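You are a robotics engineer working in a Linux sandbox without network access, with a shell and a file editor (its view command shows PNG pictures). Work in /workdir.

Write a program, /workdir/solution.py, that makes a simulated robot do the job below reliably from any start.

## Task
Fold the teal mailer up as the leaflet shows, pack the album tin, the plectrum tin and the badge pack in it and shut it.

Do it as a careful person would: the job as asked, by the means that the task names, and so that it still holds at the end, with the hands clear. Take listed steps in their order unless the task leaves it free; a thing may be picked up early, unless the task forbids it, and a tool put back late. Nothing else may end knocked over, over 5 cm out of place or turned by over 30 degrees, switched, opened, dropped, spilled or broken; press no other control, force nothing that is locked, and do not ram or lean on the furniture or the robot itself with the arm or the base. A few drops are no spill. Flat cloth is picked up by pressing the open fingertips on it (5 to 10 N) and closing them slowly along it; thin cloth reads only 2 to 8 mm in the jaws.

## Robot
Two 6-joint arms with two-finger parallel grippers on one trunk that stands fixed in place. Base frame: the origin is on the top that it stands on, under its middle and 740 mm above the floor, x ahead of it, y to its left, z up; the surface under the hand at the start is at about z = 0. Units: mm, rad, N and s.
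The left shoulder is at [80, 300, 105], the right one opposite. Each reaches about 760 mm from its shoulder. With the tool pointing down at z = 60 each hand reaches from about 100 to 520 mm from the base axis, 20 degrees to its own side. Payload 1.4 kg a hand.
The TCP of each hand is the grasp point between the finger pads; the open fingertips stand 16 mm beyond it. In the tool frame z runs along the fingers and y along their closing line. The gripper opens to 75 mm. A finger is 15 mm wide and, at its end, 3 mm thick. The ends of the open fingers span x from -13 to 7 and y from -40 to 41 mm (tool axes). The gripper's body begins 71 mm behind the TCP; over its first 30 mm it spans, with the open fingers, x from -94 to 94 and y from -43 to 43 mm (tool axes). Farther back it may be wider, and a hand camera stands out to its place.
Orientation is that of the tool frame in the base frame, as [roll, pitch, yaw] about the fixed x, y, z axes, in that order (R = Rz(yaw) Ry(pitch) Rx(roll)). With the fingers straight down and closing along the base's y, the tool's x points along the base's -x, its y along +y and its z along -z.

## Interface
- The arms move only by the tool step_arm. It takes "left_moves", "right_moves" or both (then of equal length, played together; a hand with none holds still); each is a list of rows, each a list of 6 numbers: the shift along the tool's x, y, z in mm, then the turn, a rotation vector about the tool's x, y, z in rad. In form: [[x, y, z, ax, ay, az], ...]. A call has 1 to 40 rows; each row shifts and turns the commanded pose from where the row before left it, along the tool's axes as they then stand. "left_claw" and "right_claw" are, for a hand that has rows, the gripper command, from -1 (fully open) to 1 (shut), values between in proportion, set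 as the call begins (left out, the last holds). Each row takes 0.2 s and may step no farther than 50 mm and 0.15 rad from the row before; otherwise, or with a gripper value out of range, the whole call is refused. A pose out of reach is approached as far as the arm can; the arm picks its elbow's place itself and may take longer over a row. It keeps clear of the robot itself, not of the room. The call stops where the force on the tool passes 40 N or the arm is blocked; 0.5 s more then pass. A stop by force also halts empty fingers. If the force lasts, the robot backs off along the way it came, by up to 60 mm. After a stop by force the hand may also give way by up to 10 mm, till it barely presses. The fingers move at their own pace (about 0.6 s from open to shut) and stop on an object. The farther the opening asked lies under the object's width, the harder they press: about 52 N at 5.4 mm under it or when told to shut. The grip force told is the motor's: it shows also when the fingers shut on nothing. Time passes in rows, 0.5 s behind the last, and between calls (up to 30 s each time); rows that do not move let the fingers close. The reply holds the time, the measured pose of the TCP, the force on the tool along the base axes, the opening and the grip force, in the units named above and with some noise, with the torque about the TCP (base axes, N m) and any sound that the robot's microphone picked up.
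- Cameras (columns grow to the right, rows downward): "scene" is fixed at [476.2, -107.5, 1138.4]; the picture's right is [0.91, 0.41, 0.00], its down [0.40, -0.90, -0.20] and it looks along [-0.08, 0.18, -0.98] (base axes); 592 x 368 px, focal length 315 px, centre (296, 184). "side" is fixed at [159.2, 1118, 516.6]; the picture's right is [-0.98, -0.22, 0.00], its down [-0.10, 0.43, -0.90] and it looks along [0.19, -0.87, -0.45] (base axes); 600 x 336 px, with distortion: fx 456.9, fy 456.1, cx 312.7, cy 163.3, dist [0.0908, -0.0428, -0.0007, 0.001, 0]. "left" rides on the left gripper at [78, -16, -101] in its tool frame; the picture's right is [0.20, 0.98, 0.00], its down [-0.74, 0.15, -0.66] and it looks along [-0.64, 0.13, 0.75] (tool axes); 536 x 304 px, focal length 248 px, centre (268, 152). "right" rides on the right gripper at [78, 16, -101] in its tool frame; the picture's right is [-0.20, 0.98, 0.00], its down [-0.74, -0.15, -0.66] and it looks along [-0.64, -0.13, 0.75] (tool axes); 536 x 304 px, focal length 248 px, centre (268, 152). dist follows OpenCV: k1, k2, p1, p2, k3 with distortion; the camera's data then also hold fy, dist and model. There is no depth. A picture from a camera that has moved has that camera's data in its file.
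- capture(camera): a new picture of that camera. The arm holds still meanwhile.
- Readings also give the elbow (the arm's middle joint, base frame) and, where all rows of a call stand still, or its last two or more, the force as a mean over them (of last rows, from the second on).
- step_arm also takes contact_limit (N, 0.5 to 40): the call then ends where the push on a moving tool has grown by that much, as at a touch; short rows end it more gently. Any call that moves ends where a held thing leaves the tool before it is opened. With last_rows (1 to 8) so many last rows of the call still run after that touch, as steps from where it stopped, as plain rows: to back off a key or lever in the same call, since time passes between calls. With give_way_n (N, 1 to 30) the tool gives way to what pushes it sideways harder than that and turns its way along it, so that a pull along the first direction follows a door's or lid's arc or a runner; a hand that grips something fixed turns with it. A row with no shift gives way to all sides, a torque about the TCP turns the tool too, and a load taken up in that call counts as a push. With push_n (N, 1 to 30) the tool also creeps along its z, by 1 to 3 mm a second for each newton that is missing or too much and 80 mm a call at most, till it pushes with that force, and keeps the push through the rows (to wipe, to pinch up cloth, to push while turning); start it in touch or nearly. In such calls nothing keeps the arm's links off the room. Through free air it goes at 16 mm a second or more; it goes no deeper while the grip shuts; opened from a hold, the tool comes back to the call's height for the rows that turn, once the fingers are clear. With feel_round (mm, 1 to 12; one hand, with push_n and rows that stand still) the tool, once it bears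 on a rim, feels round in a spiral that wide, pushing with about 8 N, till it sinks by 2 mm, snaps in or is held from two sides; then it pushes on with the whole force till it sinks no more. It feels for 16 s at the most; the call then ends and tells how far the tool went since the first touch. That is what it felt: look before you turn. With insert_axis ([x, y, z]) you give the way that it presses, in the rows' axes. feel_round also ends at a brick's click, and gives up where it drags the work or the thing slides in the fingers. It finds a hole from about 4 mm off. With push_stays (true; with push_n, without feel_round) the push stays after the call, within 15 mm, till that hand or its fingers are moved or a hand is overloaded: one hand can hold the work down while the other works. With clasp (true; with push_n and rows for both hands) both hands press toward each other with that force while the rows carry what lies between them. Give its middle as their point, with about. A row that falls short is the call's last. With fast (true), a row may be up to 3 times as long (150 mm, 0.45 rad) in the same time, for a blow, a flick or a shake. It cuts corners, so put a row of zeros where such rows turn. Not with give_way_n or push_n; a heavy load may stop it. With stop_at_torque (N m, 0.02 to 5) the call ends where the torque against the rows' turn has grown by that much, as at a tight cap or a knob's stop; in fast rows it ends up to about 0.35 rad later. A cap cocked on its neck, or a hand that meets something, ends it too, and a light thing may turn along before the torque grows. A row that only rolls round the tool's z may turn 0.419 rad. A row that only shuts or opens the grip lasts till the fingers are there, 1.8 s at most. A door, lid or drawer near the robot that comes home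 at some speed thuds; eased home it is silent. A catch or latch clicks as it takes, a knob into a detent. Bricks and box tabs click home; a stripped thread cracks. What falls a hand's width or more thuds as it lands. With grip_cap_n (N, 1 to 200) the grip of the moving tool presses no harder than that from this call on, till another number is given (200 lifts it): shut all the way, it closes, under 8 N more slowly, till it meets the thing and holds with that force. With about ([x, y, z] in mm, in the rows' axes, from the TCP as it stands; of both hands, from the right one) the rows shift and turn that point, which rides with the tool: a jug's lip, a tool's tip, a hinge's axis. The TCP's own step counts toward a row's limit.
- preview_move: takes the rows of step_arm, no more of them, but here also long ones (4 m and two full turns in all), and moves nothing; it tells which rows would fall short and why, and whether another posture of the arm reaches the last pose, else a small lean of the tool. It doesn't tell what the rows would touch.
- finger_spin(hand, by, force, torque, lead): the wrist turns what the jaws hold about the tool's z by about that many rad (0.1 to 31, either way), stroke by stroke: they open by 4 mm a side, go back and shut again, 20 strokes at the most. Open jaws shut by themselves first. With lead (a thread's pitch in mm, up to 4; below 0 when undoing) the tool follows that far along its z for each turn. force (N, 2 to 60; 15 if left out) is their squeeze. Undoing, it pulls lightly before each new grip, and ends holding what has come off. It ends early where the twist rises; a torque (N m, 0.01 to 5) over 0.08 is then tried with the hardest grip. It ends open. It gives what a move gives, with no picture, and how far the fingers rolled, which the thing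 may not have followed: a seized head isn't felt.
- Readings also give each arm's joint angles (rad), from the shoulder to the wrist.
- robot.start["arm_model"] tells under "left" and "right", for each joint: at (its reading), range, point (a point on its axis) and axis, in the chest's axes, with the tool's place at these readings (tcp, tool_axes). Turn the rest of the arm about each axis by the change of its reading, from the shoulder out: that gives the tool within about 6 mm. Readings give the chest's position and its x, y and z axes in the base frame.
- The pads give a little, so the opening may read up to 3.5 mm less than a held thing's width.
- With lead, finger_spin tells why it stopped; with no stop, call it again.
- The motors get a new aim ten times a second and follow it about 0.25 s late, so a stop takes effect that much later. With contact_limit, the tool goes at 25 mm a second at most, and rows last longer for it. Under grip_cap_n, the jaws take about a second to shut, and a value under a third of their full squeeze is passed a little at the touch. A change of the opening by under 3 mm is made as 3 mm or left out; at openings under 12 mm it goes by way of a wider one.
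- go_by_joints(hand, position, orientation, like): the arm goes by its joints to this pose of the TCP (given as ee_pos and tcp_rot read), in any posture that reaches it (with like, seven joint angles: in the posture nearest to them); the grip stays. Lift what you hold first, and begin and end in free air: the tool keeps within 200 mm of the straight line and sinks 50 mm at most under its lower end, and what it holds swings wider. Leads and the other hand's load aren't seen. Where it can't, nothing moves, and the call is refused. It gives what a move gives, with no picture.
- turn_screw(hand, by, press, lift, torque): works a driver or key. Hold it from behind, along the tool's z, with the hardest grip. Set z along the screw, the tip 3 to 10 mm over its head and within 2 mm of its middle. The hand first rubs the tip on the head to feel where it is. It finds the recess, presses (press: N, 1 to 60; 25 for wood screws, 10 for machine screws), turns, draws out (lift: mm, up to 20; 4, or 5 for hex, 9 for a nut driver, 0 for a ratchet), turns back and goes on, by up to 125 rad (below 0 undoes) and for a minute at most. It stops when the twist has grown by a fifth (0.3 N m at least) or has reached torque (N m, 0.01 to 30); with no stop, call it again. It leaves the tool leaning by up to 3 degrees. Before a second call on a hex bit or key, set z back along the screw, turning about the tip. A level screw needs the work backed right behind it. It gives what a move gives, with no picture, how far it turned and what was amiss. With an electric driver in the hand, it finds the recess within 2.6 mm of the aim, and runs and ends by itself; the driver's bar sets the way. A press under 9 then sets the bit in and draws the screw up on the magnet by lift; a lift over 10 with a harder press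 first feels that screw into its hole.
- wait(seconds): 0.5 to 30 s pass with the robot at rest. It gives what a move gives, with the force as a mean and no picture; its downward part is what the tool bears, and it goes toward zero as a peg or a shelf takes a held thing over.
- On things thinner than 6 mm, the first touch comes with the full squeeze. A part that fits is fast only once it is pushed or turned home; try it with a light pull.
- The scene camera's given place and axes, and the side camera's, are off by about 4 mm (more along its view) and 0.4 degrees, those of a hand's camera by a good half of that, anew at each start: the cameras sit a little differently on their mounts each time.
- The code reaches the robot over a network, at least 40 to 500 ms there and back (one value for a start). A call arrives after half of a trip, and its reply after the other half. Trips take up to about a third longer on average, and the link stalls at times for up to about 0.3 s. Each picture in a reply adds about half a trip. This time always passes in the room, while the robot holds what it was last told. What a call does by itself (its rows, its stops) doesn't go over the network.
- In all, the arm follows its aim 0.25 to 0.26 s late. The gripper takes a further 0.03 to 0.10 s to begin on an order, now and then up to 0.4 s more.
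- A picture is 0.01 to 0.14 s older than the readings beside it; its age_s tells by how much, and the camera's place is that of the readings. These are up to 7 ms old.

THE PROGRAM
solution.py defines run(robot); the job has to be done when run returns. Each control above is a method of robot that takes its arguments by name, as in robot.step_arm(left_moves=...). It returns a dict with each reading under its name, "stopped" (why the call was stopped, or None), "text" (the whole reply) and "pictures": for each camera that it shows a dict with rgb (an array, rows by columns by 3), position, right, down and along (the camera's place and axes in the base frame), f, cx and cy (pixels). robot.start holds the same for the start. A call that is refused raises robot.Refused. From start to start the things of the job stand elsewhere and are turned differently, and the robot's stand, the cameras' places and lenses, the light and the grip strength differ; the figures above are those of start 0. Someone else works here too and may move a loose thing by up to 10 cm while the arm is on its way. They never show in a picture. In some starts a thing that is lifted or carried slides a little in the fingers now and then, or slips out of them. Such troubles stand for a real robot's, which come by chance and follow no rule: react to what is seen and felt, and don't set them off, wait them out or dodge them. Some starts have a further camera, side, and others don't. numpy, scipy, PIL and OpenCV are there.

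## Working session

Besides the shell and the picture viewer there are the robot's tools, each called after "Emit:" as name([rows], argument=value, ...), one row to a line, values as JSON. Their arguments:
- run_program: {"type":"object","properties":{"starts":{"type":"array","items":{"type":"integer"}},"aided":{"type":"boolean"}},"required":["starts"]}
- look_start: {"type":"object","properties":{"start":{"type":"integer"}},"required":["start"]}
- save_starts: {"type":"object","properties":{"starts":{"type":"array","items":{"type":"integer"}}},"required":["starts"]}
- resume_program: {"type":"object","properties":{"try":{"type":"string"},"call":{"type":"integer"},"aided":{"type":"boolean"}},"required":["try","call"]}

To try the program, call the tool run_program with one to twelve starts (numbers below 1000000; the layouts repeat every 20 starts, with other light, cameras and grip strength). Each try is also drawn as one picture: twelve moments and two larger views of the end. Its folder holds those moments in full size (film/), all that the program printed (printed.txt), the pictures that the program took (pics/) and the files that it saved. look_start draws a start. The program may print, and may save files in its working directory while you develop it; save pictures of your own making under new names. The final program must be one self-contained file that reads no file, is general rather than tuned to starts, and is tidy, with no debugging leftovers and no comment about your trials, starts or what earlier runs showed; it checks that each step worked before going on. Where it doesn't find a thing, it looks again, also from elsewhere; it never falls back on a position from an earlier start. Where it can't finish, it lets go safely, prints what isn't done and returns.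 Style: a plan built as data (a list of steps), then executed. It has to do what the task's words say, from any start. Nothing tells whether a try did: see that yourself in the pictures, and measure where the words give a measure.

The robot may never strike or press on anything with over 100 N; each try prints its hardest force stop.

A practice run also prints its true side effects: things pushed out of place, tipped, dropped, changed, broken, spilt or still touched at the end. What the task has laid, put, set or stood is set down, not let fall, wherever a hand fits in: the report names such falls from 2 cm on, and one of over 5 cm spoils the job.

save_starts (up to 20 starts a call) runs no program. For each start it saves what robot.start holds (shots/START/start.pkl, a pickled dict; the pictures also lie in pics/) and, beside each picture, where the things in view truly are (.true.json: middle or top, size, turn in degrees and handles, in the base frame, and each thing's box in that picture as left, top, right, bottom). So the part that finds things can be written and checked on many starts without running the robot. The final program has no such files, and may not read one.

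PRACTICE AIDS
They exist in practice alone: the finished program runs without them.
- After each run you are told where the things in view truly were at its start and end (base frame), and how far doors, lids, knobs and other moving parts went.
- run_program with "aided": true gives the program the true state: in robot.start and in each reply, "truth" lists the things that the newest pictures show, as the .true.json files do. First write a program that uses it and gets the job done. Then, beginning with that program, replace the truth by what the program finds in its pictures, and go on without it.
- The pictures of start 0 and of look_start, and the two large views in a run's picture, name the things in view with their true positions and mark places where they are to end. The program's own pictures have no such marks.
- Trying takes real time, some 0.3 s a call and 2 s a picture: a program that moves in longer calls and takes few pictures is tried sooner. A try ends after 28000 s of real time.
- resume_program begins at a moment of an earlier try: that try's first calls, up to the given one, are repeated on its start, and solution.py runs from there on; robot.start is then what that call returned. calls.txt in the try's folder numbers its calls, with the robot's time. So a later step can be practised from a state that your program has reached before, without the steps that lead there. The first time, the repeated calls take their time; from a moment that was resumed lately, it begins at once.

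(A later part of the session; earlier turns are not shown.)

```bash
cd /workdir && wc -l src/*.py && cat src/f_steps.py
```

```text
   201 src/a_geom.py
    98 src/b_arm.py
   244 src/c_view.py
   182 src/d_belief.py
   408 src/e_motion.py
   826 src/f_steps.py
    74 src/g_plan.py
  2033 total


# ---------------------------------------------------------------- getting ready

HUB = vec(0, 52, 0)            # the middle of the flat mailer, in its own frame
ROW = -420                     # the things wait in a row so far to the right
# Grasps as (lean of the hand, shift along the thing), the best first; the last keeps the hand clear of the lid.
ANY_GRASP = list(itertools.product((15, 25, 3, -10), (0, -14, 14)))
PACKING_GRASP = [(25, -14)]
TCP = np.zeros(3)


def require(condition, complaint):
    if not condition:
        raise Trouble(complaint)


def find_mailer(rig):
    for hand in HANDS:
        rig.go_home(hand)
    for out in (None, 215, 330):
        for hand in HANDS if out else ():
            rig.travel(hand, Aim(vec(out, -560 * SIDE[hand], 130), upright(180 - 55 * SIDE[hand], 15)))
        view = rig.picture('scene')
        rig.belief.search(view, 260, 180)
        if rig.belief.absorb([view], None):
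            rig.items = {name: item for name in KINDS if (item := spot(view, name))}
            return
    raise Trouble('the mailer is not to be seen')


def calibrate(rig, pictures):
    """Each hand pictures the flat mailer from several sides, which shows how its readings are off."""
    for hand in HANDS:
        fitted = 0
        for _ in range(pictures):
            origin, R = rig.frame()
            rig.vantage(hand, origin + R @ HUB + (*rig.dice.uniform(-90, 90, 2), 0), Belief.PARTS[hand], 45)
            rig.belief.loosen(0)
            fitted += rig.belief.absorb([rig.picture(hand)], None) or rig.glance(hand)
        rig.go_home(hand)
        require(fitted >= pictures - 1, f'the {hand} camera does not make out the mailer')


def survey(rig):
    """Looks for the table's far edge, where a wall may begin, unless the scene camera has shown it."""
    for y in (-250, -120):
        if rig.far is None:
            rig.travel('right', Aim(vec(440, y, 190), upright(180, 40)))
            rig.bound(rig.picture('right'))
    rig.far = rig.far or SHORT_TABLE


# ---------------------------------------------------------------- handling the three things

def in_box(rig, item):
    return rig.angle('front') > 60 and (np.abs(rig.local(item.centre)[:2]) < (80, 50)).all()


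def stack_height(rig):
    return CARD + THICK * len(rig.packed)


def sight(rig, view, name):
    """Notes where the view shows a thing: on the table, or fallen into the box."""
    item = spot(view, name)
    if item and in_box(rig, item):
        item = spot(view, name, stack_height(rig))
    if item:
        rig.items[name] = item
    return item


def locate(rig, name):
    """Finds a thing: from above, else with the right hand's camera from one place after another."""
    for place in (None, (230, -400, 180), (400, -400, 180), (400, -180, 180), (250, -180, 180), (250, -230, -100),
                  (300, 0, 200)):
        if place:
            x, y, bearing = place
            tall = max(abs(rig.angle('back')), abs(rig.angle('front'))) > 20
            rig.travel('right', Aim(vec(x, min(y, -260) if tall else y, 130), upright(bearing, 10)), OPEN)
        for camera in ('right', 'scene') if place else ('scene',):
            if item := sight(rig, rig.picture(camera), name):
                return item
    raise Trouble(f'the {name} is not to be seen')


def raised(aim, height):
    return aim._replace(place=aim.place + height * Z)


def hovering(aim):
    """Drawn back from a grasp along the fingers, to where the hand's camera has all of the thing in view."""
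    return aim._replace(place=aim.place + 8 * aim.axes[:, 0] + 88 * aim.axes[:, 2] / aim.axes[2, 2])


def best_grasp(rig, item, styles):
    """The grasp across the thing that is best reached and leaves most room: (worth, aim, opening)."""
    opening, grasps = min(item.kind.width + 20, OPEN), []
    clearance, arm = rig.room('right', opening, without=item.name, table=False), rig.belief.arm('right')
    for camera, (lean, shift) in itertools.product((item.yaw, item.yaw + 180), styles):
        aim = Aim(item.centre + rz(camera) @ vec(-shift - lean / 5, 0, -4), upright(camera, lean))
        q, miss = arm.posture(aim.place, aim.axes, TIP)
        above, miss_above = arm.solve(hovering(aim).place, aim.axes, q, point=TIP)
        worth = min(clearance(q), clearance(above), 6) + 60 * min(arm.margin(q), arm.margin(above), .15)
        worth -= miss + miss_above + abs(lean - styles[0][0]) / 15 + abs(shift - styles[0][1]) / 8
        grasps.append((worth, aim, opening))
    return max(grasps, key=lambda grasp: grasp[0])


def draw_near(rig, item):
    """Hooks the fingertips behind a thing that lies out of reach and draws it toward the arm."""
    base = rig.hands['right'].arm.base
    way = unit((item.centre - base) * (1, 1, 0))
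    behind_it = ((item.corners() - base) @ way).max() + 22
    bearing = np.degrees(np.arctan2(way[1], way[0]))
    axes = leaning(way, np.clip((behind_it - 440) / 4.7, 15, 46), bearing + 90)
    rig.travel('right', Aim(base + way * behind_it + 50 * Z, axes), 0)
    rig.move('right', [Aim(base + way * far + height * Z, axes) for far, height in (
        (behind_it, 4), (behind_it - 130, 4), (behind_it - 110, 60))])


def take_aim(rig, name, styles):
    """Brings the open hand over a thing on the table, and looks at it closely. Returns the grasp and its opening."""
    hand, item = rig.hands['right'], locate(rig, name)
    for count in range(6):
        worth, aim, _ = best_grasp(rig, item, styles)
        if worth < 2 and apart(item.centre, hand.arm.base) > 400:
            draw_near(rig, item)
            item = locate(rig, name)
            continue
        rig.travel('right', hovering(aim), OPEN)
        view = rig.picture('right')
        seen = {each: sight(rig, view, each) for each in KINDS if each not in rig.packed}
        item = seen[name] or (item if count % 2 or in_box(rig, item) else locate(rig, name))
        _, aim, opening = best_grasp(rig, item, styles)
        axes = rig.belief.arm('right').pose(hand.q)[1]
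        if apart(rig.tip('right'), hovering(aim).place) < 30 and np.linalg.norm(rotvec(axes.T @ aim.axes)) < .35:
            return aim, opening
    raise Trouble(f'the {name} does not stay put')


def holds(rig, name):
    return -6 < rig.width('right') - KINDS[name].width < 3


def pick(rig, name, styles):
    """Takes a thing up. Returns where it lay."""
    hand = rig.hands['right']
    for _ in range(3):
        aim, opening = take_aim(rig, name, styles)
        rig.move('right', [raised(aim, 40), aim], opening=opening)
        if rig.tip('right')[2] < aim.place[2] + 6:
            rig.grip('right', 0)
            if holds(rig, name):
                break
            rig.grip('right', opening)
        rig.move('right', [raised(aim, 70)])
    else:
        raise Trouble(f'the {name} does not get between the fingers')
    item, (p, R) = rig.items.pop(name), rig.belief.arm('right').pose(hand.read_joints(rig.readings))
    centre, axes = (item.centre - p) @ R * (1, 0, 1), R.T @ rz(np.degrees(np.arctan2(aim.axes[1, 0], aim.axes[0, 0])))
    balls = [(*(centre + axes @ (x * (item.kind.length - 16), y * (item.kind.width - 16), 0)), 10)
             for x in np.linspace(-.5, .5, 5) for y in (-.5, 0, .5)]
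    hand.item, hand.opening = Held(name, centre, axes, np.array(balls)), item.kind.width
    rig.move('right', [raised(aim, 42)])
    return item


def still_held(rig):
    name = rig.hands['right'].item.name
    if not holds(rig, name):
        raise Slip(f'the {name} slipped out of the fingers')


def set_down(rig, aims):
    """Lowers the held thing through the aims, and lets go once it is down."""
    held = rig.hands['right'].item
    still_held(rig)
    rig.move('right', aims, step=12)
    still_held(rig)
    require(rig.tip('right', held.centre)[2] < aims[-1].place[2] + 12, f'the {held.name} has caught on something')
    rig.grip('right', KINDS[held.name].width + 12)
    rig.hands['right'].item = None


def put_in_row(rig):
    """Sets the held thing down at the far end of the row, or else where the row leaves it and the fingers most room."""
    held, view = rig.hands['right'].item, rig.picture('scene')
    for name in list(rig.items):
        sight(rig, view, name)
    kind, others = KINDS[held.name], Solids([item.slab() for item in rig.items.values()] + rig.fixtures)
    spread = [(x * kind.length, y * kind.width, 0) for x in np.linspace(-.5, .5, 9) for y in np.linspace(-.5, .5, 5)]
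    spread += [(x, side * (kind.width / 2 + 6), 0) for x in (-14, 0, 14) for side in (-1, 1)]

    def gap(place):
        return min(others.distance(place + spread).min(), 18, *(apart(place, each) / 5 for each in rig.blocked))
    places = [vec(x, y, THICK / 2 + 1) for y in (ROW, ROW - 25, ROW + 20)
              for x in np.arange(min(490, rig.far - 120), 225, -10)]
    aim = Aim(max(places, key=gap), rz(180) @ held.axes.T, held.centre)
    rig.blocked.append(aim.place)
    rig.travel('right', raised(aim, 38))
    set_down(rig, [raised(aim, 12), aim])
    rig.blocked.clear()
    rig.move('right', [raised(aim, 30), hovering(aim)], step=25)
    sight(rig, rig.picture('right'), held.name) or locate(rig, held.name)


def clear_table(rig):
    """Lays the things in a row at the right, where the mailer won't sweep."""
    for name in KINDS:
        if name not in rig.items:
            locate(rig, name)
    for _ in range(len(KINDS) + 3):
        astray = [item for item in rig.items.values() if item.centre[1] > ROW + 30]
        if not astray:
            return
        pick(rig, max(astray, key=lambda item: best_grasp(rig, item, ANY_GRASP)[0]).name, ANY_GRASP)
        put_in_row(rig)
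    raise Trouble('the things are still in the way')


def pack(rig, name):
    """Sets a thing down on those that are in the box already, toward the back: the tuck flap needs the front."""
    if name in rig.packed:
        return
    rig.inspect('right', slip=1)
    item = pick(rig, name, PACKING_GRASP)
    held, height = rig.hands['right'].item, stack_height(rig) + THICK / 2

    def over(y, z):
        return (0, y, z), rz(-90) @ held.axes.T, held.centre
    if not in_box(rig, item):
        rig.approach('right', None, *over(-22, 120))
    way = (-2, 95), (3, 70), (5, height + 14), (9, height + 3), (13, height + 1), (13, height)
    set_down(rig, [rig.at(*over(y, z)) for y, z in way])
    rig.packed.append(name)
    rig.move('right', [rig.at(*over(y, z)) for y, z in ((11, 70), (4, 95), (-26, 120))])


# ---------------------------------------------------------------- sliding the flat mailer

# Pairs of places on the flat mailer's outline for two fingertips, each as (x, y, and the way out of it), after
# how unsure the hold is: inner corners cage the mailer, plain edges hold it by friction.
CLASPS = [(doubt, [(vec(s * x, y, 0), unit([s * out_x, out_y, 0])) for x, y, out_x, out_y in pair[::order]])
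          for doubt, *pair in ((0, (148, 59, 1, 1), (-148, -59, -1, -1)), (0, (81, 241, .8, .6), (-148, -59, -1, -1)),
                               (60, (50, 313, 0, 1), (50, -131.5, 0, -1)), (60, (249, 10, 1, 0), (-249, 10, -1, 0)))
          for s in (1, -1) for order in (1, -1)]


def workplace(rig):
    """Where the middle of the flat mailer can turn clear of the trunk, the leaflet and the wall."""
    return vec(min(342, rig.far - 250), -55, 0)


def course(rig, point, turn):
    """The way of a point of the mailer as it goes to the workplace with this turn.
    Where the trunk is in the way, it goes ahead first and sideways later."""
    origin, R = rig.frame()
    hub, goal, card = origin + R @ HUB, workplace(rig), Solids(rig.belief.mailer().slabs)
    shares = np.linspace(0, 1, max(3, int(abs(turn) / 5), int(apart(hub, goal) / 12)) + 1)
    shifts = max(((goal - hub) * shares[:, None] ** (1, lag, 1) for lag in (1, 2, 3, 5)),
                 key=lambda shifts: min(card.distance(-shifts).min(), 50))
    return hub + shifts + [rz(turn * share) @ R @ (point - HUB) for share in shares]


def attitude(rig, hand, way, pushing):
    """How awkward it is to push along a way on the table, and the hand's axes for it. The hand leans out when far,
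    and so that the fingers' slanted side does not ride up on the card; if need be it turns its camera aside."""
    arm, clearance = rig.belief.arm(hand), rig.room(hand, 0, table=False)
    reach, middle = apart(way, arm.base), unit((way[len(way) // 2] - arm.base) * (1, 1, 0))
    lean = min(14 + 13 * middle @ unit(pushing[len(way) // 2]), np.interp(reach.min(), [160, 280], [2, 27]))
    best = np.inf, None
    for aside in (0, 35, -35, 70, -70):
        cost = abs(aside) / 7 + max(reach.max() - 450, 0) / 2
        if cost < best[0]:
            camera = np.degrees(np.arctan2(middle[1], middle[0])) + 180 + SIDE[hand] * aside
            axes = leaning(middle, max(lean, (reach.max() - 395) / 4.5), camera)
            found = [arm.posture(place, axes, TIP) for place in way[[0, len(way) // 2, -1]]]
            cost += max(10 * miss + np.interp(clearance(q), [-2, 4, 14], [500, 100, 0])
                        + 500 * max(.2 - arm.margin(q), 0) for q, miss in found)
            best = min(best, (cost, axes), key=lambda choice: choice[0])
    return best


def plan_stroke(rig, turns, failed):
    """The clasp, the turn and the hands' axes that gain most for the least strain."""
    best = np.inf, None
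    for turn, (doubt, clasp) in itertools.product(sorted(turns, key=abs, reverse=True), CLASPS):
        ways = [course(rig, corner + 20 * out, turn) for corner, out in clasp]
        cost, axes = doubt - abs(turn) + 2 * max(110 - (ways[0] - ways[1])[:, 1].min(), 0), {}
        cost += 40 * sum(each is clasp for each in failed)
        for hand, way, other in zip(HANDS, ways, ways[::-1]):
            if cost < min(best[0], 400):
                strain, axes[hand] = attitude(rig, hand, way, other - way)
                cost += strain
        if cost < min(best[0], 400):
            best = cost, (clasp, turn, axes)
    require(best[1], 'the hands cannot get at the mailer')
    return best[1]


def stroke(rig, clasp, turn, axes):
    """Cages the mailer between two fingertips that bear lightly on the table, and slides it."""
    (origin, R), hubs = rig.frame(), course(rig, HUB, turn)
    outside, inside = ({hand: course(rig, corner + gap * out, turn) for hand, (corner, out) in zip(HANDS, clasp)}
                       for gap in (24, 6))
    for hand in HANDS:
        rig.travel(hand, Aim(outside[hand][0] + 35 * Z, axes[hand]), 0)
    rig.inspect('left', slip=1)
    if apart(rig.frame()[0], origin) > 8:
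        return

    def both(aims, **options):
        rig.move_both({hand: [Aim(place, axes[hand], TIP, push) for place, push in aims(hand)] for hand in HANDS},
                      **options)

    def caging(hand, squeeze=4):
        """Places on the table, with the push that presses, squeezes and overcomes the tip's friction.
< truncated lines 329-530 >
...k': (60, 105)})


def turn_box(rig, slack=1):
    """Turns the box so that its front is toward the robot and a hand can work at each side, clear of the leaflet."""
    goal = vec(320, np.interp(rig.far, [600, 680], [-42, -20]), 0)
    for _ in range(4):
        yaw = wrap(rig.belief.mean[5])
        if abs(yaw + 90) < 3 + 2 * slack and apart(rig.frame()[0], goal) < 12 * slack:
            return
        if yaw > -40:
            pinch_front(rig, 'right', -20, 180, 10)
            carry(rig, 'right', vec(320, -30, 0), -55)
        else:
            hold_front(rig, 'right')
            carry(rig, 'right', goal, -90)
    raise Trouble('the box does not turn with the hand')


# ---------------------------------------------------------------- ears and side walls

# Fingertip paths at the right side (x, y, z, down, back, roll); they are mirrored for the left.
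EAR_PATHS = {
    'back ear': ([(185, 115, 65, 40, 12, -20), (122, 105, 26, 40, 12, -20), (133, 52, 24, 40, 12, -20),
                  (120, 29, 24, 40, 12, -20), (95, 22, 27, 40, 24, -20), (73, 33, 29, 40, 36, -20),
                  (62, 47, 28, 40, 36, -20), (58, 57, 26, 40, 36, -20), (56, 64, 25, 40, 36, -20)],
                 [(62, 25, 45, 40, 36, -20), (80, 10, 95, 40, 30, -20), (150, 0, 110, 40, 20, -20)]),
    'front ear': ([(160, -112, 70, 40, -15, 80), (122, -102, 40, 40, -15, 80), (133, -54, 36, 40, -15, 80),
                   (120, -31, 36, 40, -15, 80), (95, -22, 37, 40, -15, 80), (73, -28, 37, 40, -15, 80),
                   (62, -41, 36, 40, -24, 80), (58, -52, 36, 40, -24, 80), (56, -60, 36, 40, -24, 80)],
                  [(62, -25, 50, 40, -20, 80), (80, -10, 100, 40, -15, 80), (150, 0, 110, 40, -15, 80)])}
LATCHED = {'outer': 90, 'top': 80, 'inner': 99, 'front ear': 90, 'back ear': 90}      # a finished side's creases


def sweep_finger(rig, hand, path):
    there, back = ([((SIDE[hand] * x, y, z), inward(hand, *angles)) for x, y, z, *angles in leg] for leg in path)
    rig.approach(hand, 0, *there[0])
    rig.move(hand, [rig.at(*pose) for pose in there], step=12, rest=1)
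    rig.move(hand, [rig.at(*pose) for pose in back])


def fold_ear(rig, hand, ear):
    """Sweeps an ear round until it lies against its own wall; it springs back to about a right angle."""
    crease = f'{hand} {ear}'
    for _ in range(3):
        if rig.angle(crease) < 72:
            hold_front(rig, OTHER[hand])
            sweep_finger(rig, hand, EAR_PATHS[ear])
            rig.belief.expect({crease: 83})
            rig.inspect(hand, {crease: (-50, 110)}, also={'back': (55, 105)})
    require(rig.angle(crease) >= 72, f'the {crease} does not stay in')


def square_up(rig, hand):
    """Sets front and back wall just short of upright: the side wall has to pass over their ears, but between
    the two of them and in front of the wing."""
    holder, best = OTHER[hand], 86.5
    hold_front(rig, holder)
    for _ in range(6):
        rig.inspect(hand, {'front': (60, 100), 'back': (55, 105)})
        if abs(rig.angle('front') - best) > 2.5:
            swing(rig, holder, (0, -59, 1.5), X, rig.angle('front') - best)
            rig.belief.expect({'front': best})
        elif abs(rig.angle('back') - best) > 2.7:
            nudge_back(rig, hand, best)
        else:
            return


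def nudge_back(rig, hand, angle):
    """Tilts the back wall to this angle by pushing on the wing, from behind or from the front."""
    def on_wing(back):
        R, t = rig.belief.mailer().folded({'back': back}).frames[hand + ' wing']
        return rig.local(R @ (SIDE[hand] * 128, 198, 0) + t)[1:]
    (y0, z0), (y1, z1) = on_wing(rig.angle('back')), on_wing(angle)
    way, slant0, slant1 = (1, 20, 10) if angle > rig.angle('back') else (-1, 35, 35)
    there = [(x, y0 + 26 * way, z0, 35, slant0, 0) for x in (190, 130)] + [(128, y1 + 6 * way, z1, 35, slant1, 0)]
    sweep_finger(rig, hand, (there, [(x, y1 + 34 * way, z1, 35, slant1, 0) for x in (128, 200)]))
    rig.belief.expect({'back': angle})


def roll_wall(rig, hand):
    """Raises a side wall and rolls it over the ears and down inside, with the open hand astride it."""
    side, holder = SIDE[hand], OTHER[hand]

    def pose(x, z, tilt, opening=0, forward=10, push=(0, 0)):
        """For the outer fingertip."""
        axes = ry(side * tilt) @ upright(-90, forward)
        return (side * x, -12, z), axes, (0, side * opening / 2, 16), (side * push[0], 0, push[1])

    def go(poses, step=12, **options):
        rig.move(hand, [rig.at(*each) for each in poses], step, **options)

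    def under(angle):
        return 98.3 + 128 * cs(angle)[0] + 4 * cs(angle)[1], 1.5 + 128 * cs(angle)[1] - 4 * cs(angle)[0]

    def over(angle):
        return 95 - 52 * cs(angle)[1] + 4 * cs(angle)[0], 74.5 + 52 * cs(angle)[0] + 4 * cs(angle)[1]
    rig.approach(hand, 0, *pose(275, 45, 55))
    go([pose(272, 12, 55)])
    swing(rig, holder, (-side * 98, 0, 0), Y, -side * 7)
    go([pose(228, 12, 55), pose(*under(12), 55)])
    swing(rig, holder, (-side * 98, 0, 0), Y, side * 7)
    go([pose(*under(angle), 55) for angle in (22, 35)])
    go([pose(*under(35), 55, OPEN)], opening=OPEN)
    go([pose(*under(angle), 45, OPEN) for angle in (50, 65, 80, 90, 98)], 14)
    go([pose(*over(angle), tilt, OPEN, 28, -2 * np.array(cs(angle)))
        for angle, tilt in ((30, 38), (50, 28), (70, 18), (90, 8))])
    go([pose(x, z, 0, OPEN, 28, (1, -3)) for x, z in ((44, 65), (45, 52), (49, 38), (56, 25))], 10)


def latch(rig, hand):
    """Pinches the rolled wall flat, then draws it down with a light grip until both tabs click into the floor.
    By turns, the grip is eased under a steady push, and the push is raised under a fresh, light grip."""
    def go(z, force=0, step=10, **options):
        rig.move(hand, [rig.at((SIDE[hand] * 95, -12, z), upright(-90, 28), push=-force * Z)], step, **options)
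    own = rig.hands[hand]
    own.clicks, own.pinch = 0, 'side wall'
    for count in range(6):
        go(32, opening=0, cap=35 if count else 200, rest=4)
        if count % 2:
            rig.grip(hand, 15)
            rig.grip(hand, 0, cap=8, rows=6)
        for force, cap in ((16, 8), (24, 8), (28, 8)) if count % 2 else ((22, 30), (22, 20), (22, 13), (22, 8)):
            if own.clicks < 2 and rig.tip(hand)[2] > 12:
                go(27, force, 5, cap=cap, rest=2, lead=False)
        place, axes = rig.belief.arm(hand).pose(own.read_joints(rig.readings))
        rig.move(hand, [Aim(place + 3 * Z, axes, TCP)], step=10)
        if own.clicks >= 2:
            break
        rig.grip(hand, 15)
        go(32)
    rig.grip(hand, 38, rows=4)
    own.pinch = None
    go(105, step=20)


def fold_side(rig, hand):
    if rig.hands[hand].clicks < 2:
        turn_box(rig, 2)
        for ear in EAR_PATHS:
            fold_ear(rig, hand, ear)
        square_up(rig, hand)
        roll_wall(rig, hand)
        latch(rig, hand)
    latched = {f'{hand} {crease}': angle for crease, angle in LATCHED.items()}
    rig.belief.expect(latched, 1)
    if rig.hands[hand].clicks < 2:
        rig.inspect(hand, also={f'{hand} outer': (0, 100), f'{hand} top': (0, 95), f'{hand} inner': (0, 105)})
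        raise Trouble(f'the tabs of the {hand} wall did not click')
    rig.belief.fast += latched
    rig.inspect(hand)
    let_go(rig, OTHER[hand])


# ---------------------------------------------------------------- the lid

HANDLE = (-58, 61, 130), inward('left', 15, 0, 90)      # where the left hand pinches the upright lid and its wing
BOX_TOP = 76


def lid_crease(rig):
    back = rig.angle('back')
    return vec(0, 60.5 + 72.8 * cs(back)[0], 1.5 + 72.8 * cs(back)[1])


def lid_lean(rig):
    return rig.angle('lid') + rig.angle('back') - 90


def on_lid(rig, lean, place, axes, point=TIP, push=TCP):
    """An aim given for the lid standing upright, as it is when the lid leans that far forward."""
    return rig.at(lid_crease(rig) + rx(lean) @ (vec(*place) - (0, 60.5, 74.3)), rx(lean) @ axes, point, push)


def fold_left_wing(rig):
    """Folds the left wing flat on the lid with the open hand, and keeps the two pinched as a handle."""
    turn_box(rig, 2)
    hold_front(rig, 'right')
    (_, _, z), axes = HANDLE
    finger = (0, -OPEN / 2 * np.sign(axes[1, 1]), 16)

    def at_wing(angle, radius=48):
        return rig.at((-87 - radius * cs(angle)[0], 64 - radius * cs(angle)[1], z), axes, finger)
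    rig.approach('left', OPEN, (-178, 95, z), inward('left', 28, 15, 90), finger)
    rig.move('left', [at_wing(-28, 52)] + [at_wing(angle) for angle in (0, 20, 45, 70, 90, 110, 125, 135)], step=14)
    rig.move('left', [on_lid(rig, 0, *HANDLE)], step=30, opening=0, rest=4)
    if not 3.5 < rig.width('left') < 9:
        rig.grip('left', OPEN)
        raise Trouble('the lid and its wing are not between the fingers')
    rig.hands['left'].pinch = 'wing'
    rig.belief.expect({'left wing': 172, 'lid': 90 - rig.angle('back')})
    let_go(rig, 'right')


def fold_right_wing(rig):
    """Pushes the right wing in and holds it there while the left hand lowers the lid far enough to catch it."""
    def at_wing(angle, lean=0, radius=46):
        place = (87 + radius * cs(angle)[0] + 4 * cs(angle)[1], 64 - radius * cs(angle)[1] + 4 * cs(angle)[0], 134)
        return on_lid(rig, lean, place, rx(-lean) @ inward('right', 30, np.interp(angle, [-25, 90], [0, 15]), 70))

    def handle(lean):
        return on_lid(rig, lean, *HANDLE)
    if lid_lean(rig) > 10:
        tilt_lid(rig, 0, {'left': TCP})
    rig.approach('right', 0, (178, 92, 134), inward('right', 30, 15, 70))
    rig.move('right', [at_wing(-28, 0, 52)] + [at_wing(angle) for angle in (0, 20, 45, 70, 90, 112)], step=14)
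    leans = range(5, 41, 5)
    rig.move_both({'left': [handle(lean) for lean in leans], 'right': [at_wing(112, lean) for lean in leans]}, step=25)
    last = at_wing(112, 40)
    away = last._replace(place=last.place + rig.frame()[1] @ (70, -10, 25))
    rig.move_both({'left': [handle(45)], 'right': [away]}, step=20)
    rig.belief.expect({'right wing': 90, 'lid': 135 - rig.angle('back')})
    rig.inspect('right', {'lid': (20, 65)}, also={'tuck': (-5, 100), 'right wing': (-10, 115)})
    require(rig.angle('right wing') > 75, 'the right wing is not inside the box')


def tilt_lid(rig, lean, pushes):
    """Turns the hands that hold the lid about its crease, each with its push."""
    pivot, tracks = rig.at(lid_crease(rig), np.eye(3)), {}
    turns = [turned(pivot.axes @ X * np.radians(angle)) for angle in np.linspace(0, lean - lid_lean(rig), 6)[1:]]
    for hand, push in pushes.items():
        place, axes = rig.belief.arm(hand).pose(rig.hands[hand].q)
        aims = [Aim(pivot.place + T @ (place - pivot.place), T @ axes, TCP, push) for T in turns]
        tracks[hand] = rig.track(hand, aims, 30)
    rig.play(tracks, rest=1)
    rig.belief.expect({'lid': lean + 90 - rig.angle('back')})


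def bend_tuck(rig, narrowest):
    """Bends the tuck flap under with one finger of the right hand, and then squeezes it toward the lid."""
    R, lean = rig.frame()[1], lid_lean(rig)
    finger = vec(0, -OPEN / 2 * np.sign(upright(0)[1, 1]), 16)

    def on_tuck(bend, radius):
        c, s = cs(bend)
        return on_lid(rig, lean, (25, 60.5 - radius * s + 2 * c, 189.3 + radius * c + 2 * s), np.eye(3)).place

    def pushing(bend, force):
        slope = lean + bend
        axes = rx(np.interp(slope, [50, 125], [15, 0])) @ upright(0, np.interp(slope, [50, 125], [45, 35]))
        return Aim(on_tuck(bend, 54), R @ axes, finger, R @ vec(0, -cs(slope)[0], -cs(slope)[1]) * force)

    def astride(bend):
        low, high = on_tuck(bend, 48), on_lid(rig, lean, (25, 62.5, 141.3), np.eye(3)).place
        _, y, z = (high - low) @ R
        return Aim((low + high) / 2, R @ rx(np.degrees(np.arctan2(z, y))) @ upright(0, 35), TIP, -3 * Z)
    rig.travel('right', rig.at((25, -48, 222), rx(15) @ upright(0, 48), finger), OPEN)
    rig.move('right', [pushing(-5, 0)] + [pushing(bend, 4.5) for bend in (10, 30, 50, 65, 82)], step=14)
    for bend, opening in zip((90, 100, 110, 120, 128), np.linspace(71, narrowest, 5)):
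        rig.move('right', [astride(bend)], 8, opening=opening, rest=1)


def tuck_in(rig):
    """Both hands lower the lid, the right one with the tuck flap bent under. It lets the flap spring out
    when its edge is behind the front wall but still above the packed things."""
    require(rig.hands['left'].pinch == 'wing', 'the left hand has lost the lid')
    for narrowest in (39, 35, 31, 31):
        if lid_lean(rig) > 50:
            tilt_lid(rig, 43, {'left': TCP})
            rig.inspect('right', {'lid': (20, 65)}, also={'tuck': (20, 115)})
        bend_tuck(rig, narrowest)
        tilt_lid(rig, 63, {'left': TCP, 'right': -3 * Z})
        place, axes = rig.belief.arm('right').pose(rig.hands['right'].q)
        rig.move('right', [Aim(place + 5 * Z, axes, TCP)], opening=62, rest=3)
        rig.move('right', [Aim(place + rig.frame()[1] @ (32, -14, 52), axes @ ry(12), TCP)], step=20)
        tilt_lid(rig, 67, {'left': TCP})
        rig.belief.expect({'tuck': 105})
        rig.inspect('right', {'lid': (40, 72)}, 10, also={'tuck': (20, 120)})
        if lid_lean(rig) > 61 and rig.angle('tuck') > 84 and 'tuck' not in rig.belief.misfits():
            return
    raise Trouble('the tuck flap does not go in behind the front wall')


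def shut_lid(rig):
    """The right hand takes the lid over from the left one, and presses it home: the finger feels how far it goes."""
    axes = inward('right', 52, 10, 90)

    def on_top(lean, force=0, above=0):
        return on_lid(rig, lean, (45, 62.5 + above, 162), rx(-lean) @ axes, TIP, -force * Z)
    for force in (16, 22, 27):
        lean = lid_lean(rig)
        rig.travel('right', on_top(lean, above=35), 0)
        rig.move('right', [on_top(lean + 2, 3)], step=10)
        if rig.hands['left'].pinch:
            R, (place, held) = rig.frame()[1] @ rx(lean), rig.belief.arm('left').pose(rig.hands['left'].q)
            rig.move('left', [Aim(place + R @ (0, 4, 0), held, TCP)], opening=24, rest=3)
            rig.move('left', [Aim(place + R @ (-58, 6, 0), turned(R @ Y * .2) @ held, TCP)])
            rig.hands['left'].pinch = None
            rig.belief.expect({'left wing': 100})
            rig.go_home('left')
        press = [on_top(*each) for each in ((max(lean, 78), 5), (88, 6), (90, 11), (90, force))]
        rig.move('right', press, step=8, rest=1)
        home = rig.tip('right')[2] < BOX_TOP + 1
        rig.move('right', [on_top(90), on_top(90, above=35), rig.at((140, -20, 150), axes)], step=10)
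        rig.belief.expect({'lid': 180 - rig.angle('back'), 'tuck': 89}, 3)
        rig.inspect('right', {'lid': (20, 95)})
        if home and lid_lean(rig) > 81 and 'lid' not in rig.belief.misfits():
            return
    raise Trouble('the lid does not stay shut')


def clear_hands(rig):
    for hand in HANDS:
        let_go(rig, hand)
        rig.go_home(hand)
```

```bash
cd /workdir && sed -n 325,535p src/f_steps.py; cat src/g_plan.py
```

```text
    with contextlib.suppress(Bump):
        both(lambda hand: [(outside[hand][0] - 4 * Z, TCP)], step=5)
    table = {hand: (rig.tip(hand)[2] - .5) * Z for hand in HANDS}
    with contextlib.suppress(Bump):
        both(lambda hand: [caging(hand, 0)[0], caging(hand)[0]], step=8)
        both(lambda hand: caging(hand)[1:], step=40, rest=1)
    reached = {hand: apart(inside[hand], rig.tip(hand)).argmin() for hand in HANDS}
    both(lambda hand: [(outside[hand][reached[hand]] + table[hand] + height * Z, TCP) for height in (2, 50)], step=15)
    index = max(reached.values())
    turn *= index / (len(hubs) - 1)
    rig.belief.lay(hubs[index] - rz(turn) @ R @ HUB, rig.belief.mean[5] + turn, 10)
    rig.belief.search(rig.picture('scene'), 90, 36)
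    rig.inspect('right')


def slide(rig):
    """Brings the flat mailer to the workplace, its lid to the left. After a stroke that gained little
    another clasp is preferred, and a rougher fit will do."""
    clasp, failed, before = None, [], np.inf
    for _ in range(14):
        origin, R = rig.frame()
        turn, way = wrap(-rig.belief.mean[5]), apart(origin + R @ HUB, workplace(rig))
        stuck, before = way + 3 * abs(turn) > before - 12, way + 3 * abs(turn)
        if abs(turn) < 6 + 2 * stuck and way < 16 + 8 * stuck:
            return
        failed = failed + [clasp] if way > 50 or stuck else []
        turns = {0} if way > 50 else {turn / np.ceil(max(abs(turn), 1) / most) for most in (62, 46, 31, 20)}
        clasp, turn, axes = plan_stroke(rig, turns, failed)
        try:
            stroke(rig, clasp, turn, axes)
        except Trouble as trouble:
            print(f'Sliding the mailer: {trouble}.')
            recover(rig)
    raise Trouble('the mailer does not follow the fingers')


# ---------------------------------------------------------------- front and back wall

def let_go(rig, hand):
    """Lifts a hand off the card that it holds down or pinches."""
    own = rig.hands[hand]
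    if own.pinch or own.load.any():
        if own.pinch:
            rig.grip(hand, 49)
        own.pinch = None
        place, axes = rig.belief.arm(hand).pose(own.q)
        rig.move(hand, [Aim(place + height * Z, axes, TCP) for height in (3, 60)])


def hold_down(rig, hand, place, axes, force):
    let_go(rig, hand)
    rig.approach(hand, 0, (*place, 40), axes)
    rig.move(hand, [rig.at((*place, 5), axes), rig.at((*place, 3), axes, push=-force * Z)], step=10, lead=False)


def pry(rig, hand, crease, x, tilt):
    """Presses a fingertip on the edge of a flat flap and takes it up by friction, till its crease takes a set."""
    panel, force = PANELS[crease], 13
    hinge, away = panel.crease + x * X, panel.away
    edge = hinge + away * panel.length

    def go(place, push=TCP, share=0, step=10):
        rig.move(hand, [rig.at(place, leaning(-away, tilt - 4 * share, 180), push=push)], step, lead=False)
    rig.approach(hand, 0, edge + 15 * away + 35 * Z, leaning(-away, tilt, 180))
    go(edge + 15 * away - 3 * Z, -5 * Z)
    table = rig.tip(hand)[2] * Z
    go(edge + 3 * away + table, -force * away - 6 * Z)
    go(edge + 3 * away + table + 3 * Z, -force * away + Z, step=3)
    for angle in (8, 14, 20, 26, 33, 42, 50):
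        along, up = away * cs(angle)[0] + Z * cs(angle)[1], Z * cs(angle)[0] - away * cs(angle)[1]
        go(hinge + along * panel.length + 3 * away + table, up * (1.5 + .08 * angle) - force * along, angle / 40, 4)
        if apart(rig.local(rig.tip(hand)), hinge) < panel.length - 17:
            break
    height = rig.tip(hand)[2] + 3
    go(edge + 22 * away + height * Z, step=15)
    rig.belief.expect({crease: 12})
    rig.inspect(hand, {crease: (-2, 30)})


def start_crease(rig, hand, crease, x):
    for tilt in (-3, 2, -7, -3):
        if rig.angle(crease) < 8.5:
            pry(rig, hand, crease, x, tilt)
    require(rig.angle(crease) >= 8.5, f'the edge of the {crease} does not come up')


def lift_tuck(rig):
    """Raises the far edge of the tuck flap a little, so that a finger can get under the lid."""
    if rig.angle('tuck') < 8.5:
        hold_down(rig, 'right', (0, 196), leaning(Y, 35, -170), 17)
        start_crease(rig, 'left', 'tuck', 0)
        let_go(rig, 'right')


def behind(rig, crease, x, axes, angle, radius, force):
    """The fingertip behind a wall that stands at this angle, pushing it on."""
    panel = PANELS[crease]
    along, up = panel.away * cs(angle)[0] + Z * cs(angle)[1], Z * cs(angle)[0] - panel.away * cs(angle)[1]
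    return rig.at(panel.crease + x * X + 1.5 * Z + along * radius - 4 * up, axes, push=up * force)


def fold_front(rig):
    """Folds the front wall well past upright, since it springs back."""
    hold_down(rig, 'left', (-25, 28), leaning(-Y, 25, 170), 19)
    start_crease(rig, 'right', 'front', -25)
    axes = leaning(Y, 45, 180)
    for force in (19, 23, 26):
        rig.approach('right', 0, (-25, -155, 25), axes)
        rig.move('right', [rig.at((-25, -145, 4), axes), rig.at((-25, -119, 4), axes)], step=10)
        arc = [behind(rig, 'front', -25, axes, angle, 58, 4) for angle in (25, 40, 55, 70, 85, 100, 115, 130, 140)]
        rig.move('right', arc, lead=False)
        press = [behind(rig, 'front', -25, axes, *each) for each in ((150, 58, 10), (160, 58, force))]
        rig.move('right', press, 6, lead=False)
        rig.move('right', [rig.at((-25, y, z), axes) for y, z in ((-30, 45), (-70, 75), (-125, 105))])
        rig.belief.expect({'front': 80})
        rig.inspect('right', {'front': (0, 105)}, also={f'{hand} front ear': (-55, 10) for hand in HANDS})
        if rig.angle('front') > 72:
            return let_go(rig, 'left')
        start_crease(rig, 'right', 'front', -25)
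    raise Trouble('the front wall does not stay up')


def fold_back(rig):
    """Carries lid and back wall over on one finger, and presses the crease till the wall stays upright.
    The finger goes in under the lid first and slides outward as it rises, so that only the wall's crease gives."""
    if rig.angle('back') < 8:
        lift_tuck(rig)
    x = np.interp(rig.frame()[0][0], [315, 345], [-18, -48])      # so that the right wrist clears the trunk
    hold_down(rig, 'right', (x - 112, 15), leaning(X, 25, -90), 18)
    axes = leaning(-Y, 50, 180)

    def push(steps, step):
        rig.move('left', [behind(rig, 'back', x, axes, *each) for each in steps], step, lead=False)
    for force in (27, 30, 32):
        if rig.angle('back') < 50:
            rig.approach('left', 0, (x, 340, 35), axes)
            rig.move('left', [rig.at((x, y, z), axes) for y, z in ((330, 4), (295, 4), (232, 9))], step=12)
            push([(angle, 170 + angle / 8, 1.3) for angle in (8, 16, 25, 35, 45, 55, 65, 80, 100)], 20)
            push([(angle, radius, 240 / radius) for angle, radius in ((95, 150), (92, 100), (90, 60))], 20)
        else:
            rig.approach('left', 0, (x, 150, 55), axes)
        push([(angle, 58, 4) for angle in (90, 105, 120, 130, 140)], 15)
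        push([(150, 58, 12), (155, 58, 20), (150, 58, 8), (155, 58, 20), (158, 58, force - 4)], 8)
        push([(155, 58, 10), (160, 58, force - 4), (162, 58, force)], 8)
        rig.move('left', [rig.at((x, y, z), axes) for y, z in ((30, 42), (75, 62), (160, 85))])
        rig.belief.expect({'back': 90, 'left back ear': -25, 'right back ear': -25})
        ears = {f'{hand} back ear': (-55, 10) for hand in HANDS}
        rig.inspect('left', {'back': (0, 108)}, also={'lid': (-15, 100)} | ears)
        if rig.angle('back') > 88:
            rig.go_home('left')
            return let_go(rig, 'right')
    raise Trouble('the back wall does not stay upright')


# ---------------------------------------------------------------- holding the box by its front wall

def pinch_front(rig, hand, x, camera, forward):
    let_go(rig, hand)

    def grasp(radius):
        angle = rig.angle('front')
        place = x, -59 - radius * cs(angle)[0], 1.5 + radius * cs(angle)[1]
        return place, rx(90 - angle) @ upright(camera, forward), TCP
    rig.approach(hand, 49, *grasp(118))
    rig.move(hand, [rig.at(*grasp(100)), rig.at(*grasp(58))])
    rig.grip(hand, 0)
    require(1 < rig.width(hand) < 8, 'the front wall is not between the fingers')
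    rig.hands[hand].pinch = (x, camera)
    rig.belief.loosen(3)


def hold_front(rig, hand):
    """Has this hand, and only this one, hold the front wall at its own side."""
    let_go(rig, OTHER[hand])
    grasp = (55 * SIDE[hand], 90 - 90 * SIDE[hand])
    if rig.hands[hand].pinch != grasp:
        pinch_front(rig, hand, *grasp, 30)


def swing(rig, hand, point, axis, angle):
    """Turns the hand about an axis given in the mailer's frame."""
    place, axes = rig.belief.arm(hand).pose(rig.hands[hand].q)
    pivot = rig.at(point, np.eye(3))
    turn = turned(pivot.axes @ axis * np.radians(angle))
    rig.move(hand, [Aim(pivot.place + turn @ (place - pivot.place), turn @ axes, TCP)], step=6, rest=1)


def carry(rig, hand, goal, yaw):
    """Drags the box by its front wall."""
    rig.go_home(OTHER[hand])
    (origin, _), turn = rig.frame(), wrap(yaw - rig.belief.mean[5])
    place, axes = rig.belief.arm(hand).pose(rig.hands[hand].q)
    aims = [Aim(origin + (goal - origin) * f + rz(turn * f) @ (place - origin) + 2 * Z, rz(turn * f) @ axes, TCP)
            for f in np.linspace(0, 1, max(2, int(abs(turn) / 6), int(apart(goal, origin) / 15)) + 1)]
    rig.move(hand, aims + [raised(aims[-1], -2)], step=30, rest=1)
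    rig.belief.lay(goal, yaw, 6)
    rig.inspect(OTHER[hand], also={'front': (55, 100), 'back': (60, 105)})


def turn_box(rig, slack=1):
    """Turns the box so that its front is toward the robot and a hand can work at each side, clear of the leaflet."""
    goal = vec(320, np.interp(rig.far, [600, 680], [-42, -20]), 0)
    for _ in range(4):
        yaw = wrap(rig.belief.mean[5])
        if abs(yaw + 90) < 3 + 2 * slack and apart(rig.frame()[0], goal) < 12 * slack:
            return
        if yaw > -40:
            pinch_front(rig, 'right', -20, 180, 10)
            carry(rig, 'right', vec(320, -30, 0), -55)
        else:
            hold_front(rig, 'right')


# ---------------------------------------------------------------- the plan

PLAN = [
    ('find the mailer', find_mailer),
    ('line the cameras up', calibrate, 3),
    ('find the far edge of the table', survey),
    ('lay the things aside', clear_table),
    ('slide the mailer into place', slide),
    ('line the cameras up there', calibrate, 4),
    ('lift the edge of the tuck flap', lift_tuck),
    ('fold up the front wall', fold_front),
    ('fold up the back wall', fold_back),
    ('turn the box', turn_box),
    ('fold in the left back ear', fold_ear, 'left', 'back ear'),
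    ('fold in the left front ear', fold_ear, 'left', 'front ear'),
    ('fold in the right back ear', fold_ear, 'right', 'back ear'),
    ('fold in the right front ear', fold_ear, 'right', 'front ear'),
    ('roll the right wall', fold_side, 'right'),
    ('roll the left wall', fold_side, 'left'),
    ('pack the album tin', pack, 'album tin'),
    ('pack the plectrum tin', pack, 'plectrum tin'),
    ('pack the badge pack', pack, 'badge pack'),
    ('fold the left wing', fold_left_wing),
    ('fold the right wing', fold_right_wing),
    ('tuck the flap in', tuck_in),
    ('shut the lid', shut_lid),
    ('take the hands away', clear_hands),
]
TRIES = 3


def recover(rig):
    """Frees the hands after a mishap. The left one keeps the lid, which it could not take hold of again."""
    for hand, own in rig.hands.items():
        if own.item and not holds(rig, own.item.name):
            own.item = None
        if own.pinch != 'wing':
            if own.pinch:
                let_go(rig, hand)
            rig.back_out(hand)
        if own.item:
            put_in_row(rig)
    for hand, own in rig.hands.items():
        with contextlib.suppress(Trouble):
            if not own.pinch:
                rig.go_home(hand)


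def perform(rig, what, action, *arguments):
    """Tries a step a few times; a thing that slips out of the fingers is taken up again more often than that."""
    spent = 0
    while spent < TRIES:
        try:
            if spent:
                recover(rig)
            action(rig, *arguments)
            return True
        except Exception as trouble:
            print(f'Trying to {what}: {trouble}.')
            spent += .25 if isinstance(trouble, Slip) else 1
    return False


def run(robot):
    rig = Rig(robot)
    for index, step in enumerate(PLAN):
        if not perform(rig, *step):
            perform(rig, 'let go', recover)
            perform(rig, *PLAN[-1])
            print('Not done:', '; '.join(what for what, *_ in PLAN[index:-1]))
            return
    print('The mailer is folded, packed and shut.')
```

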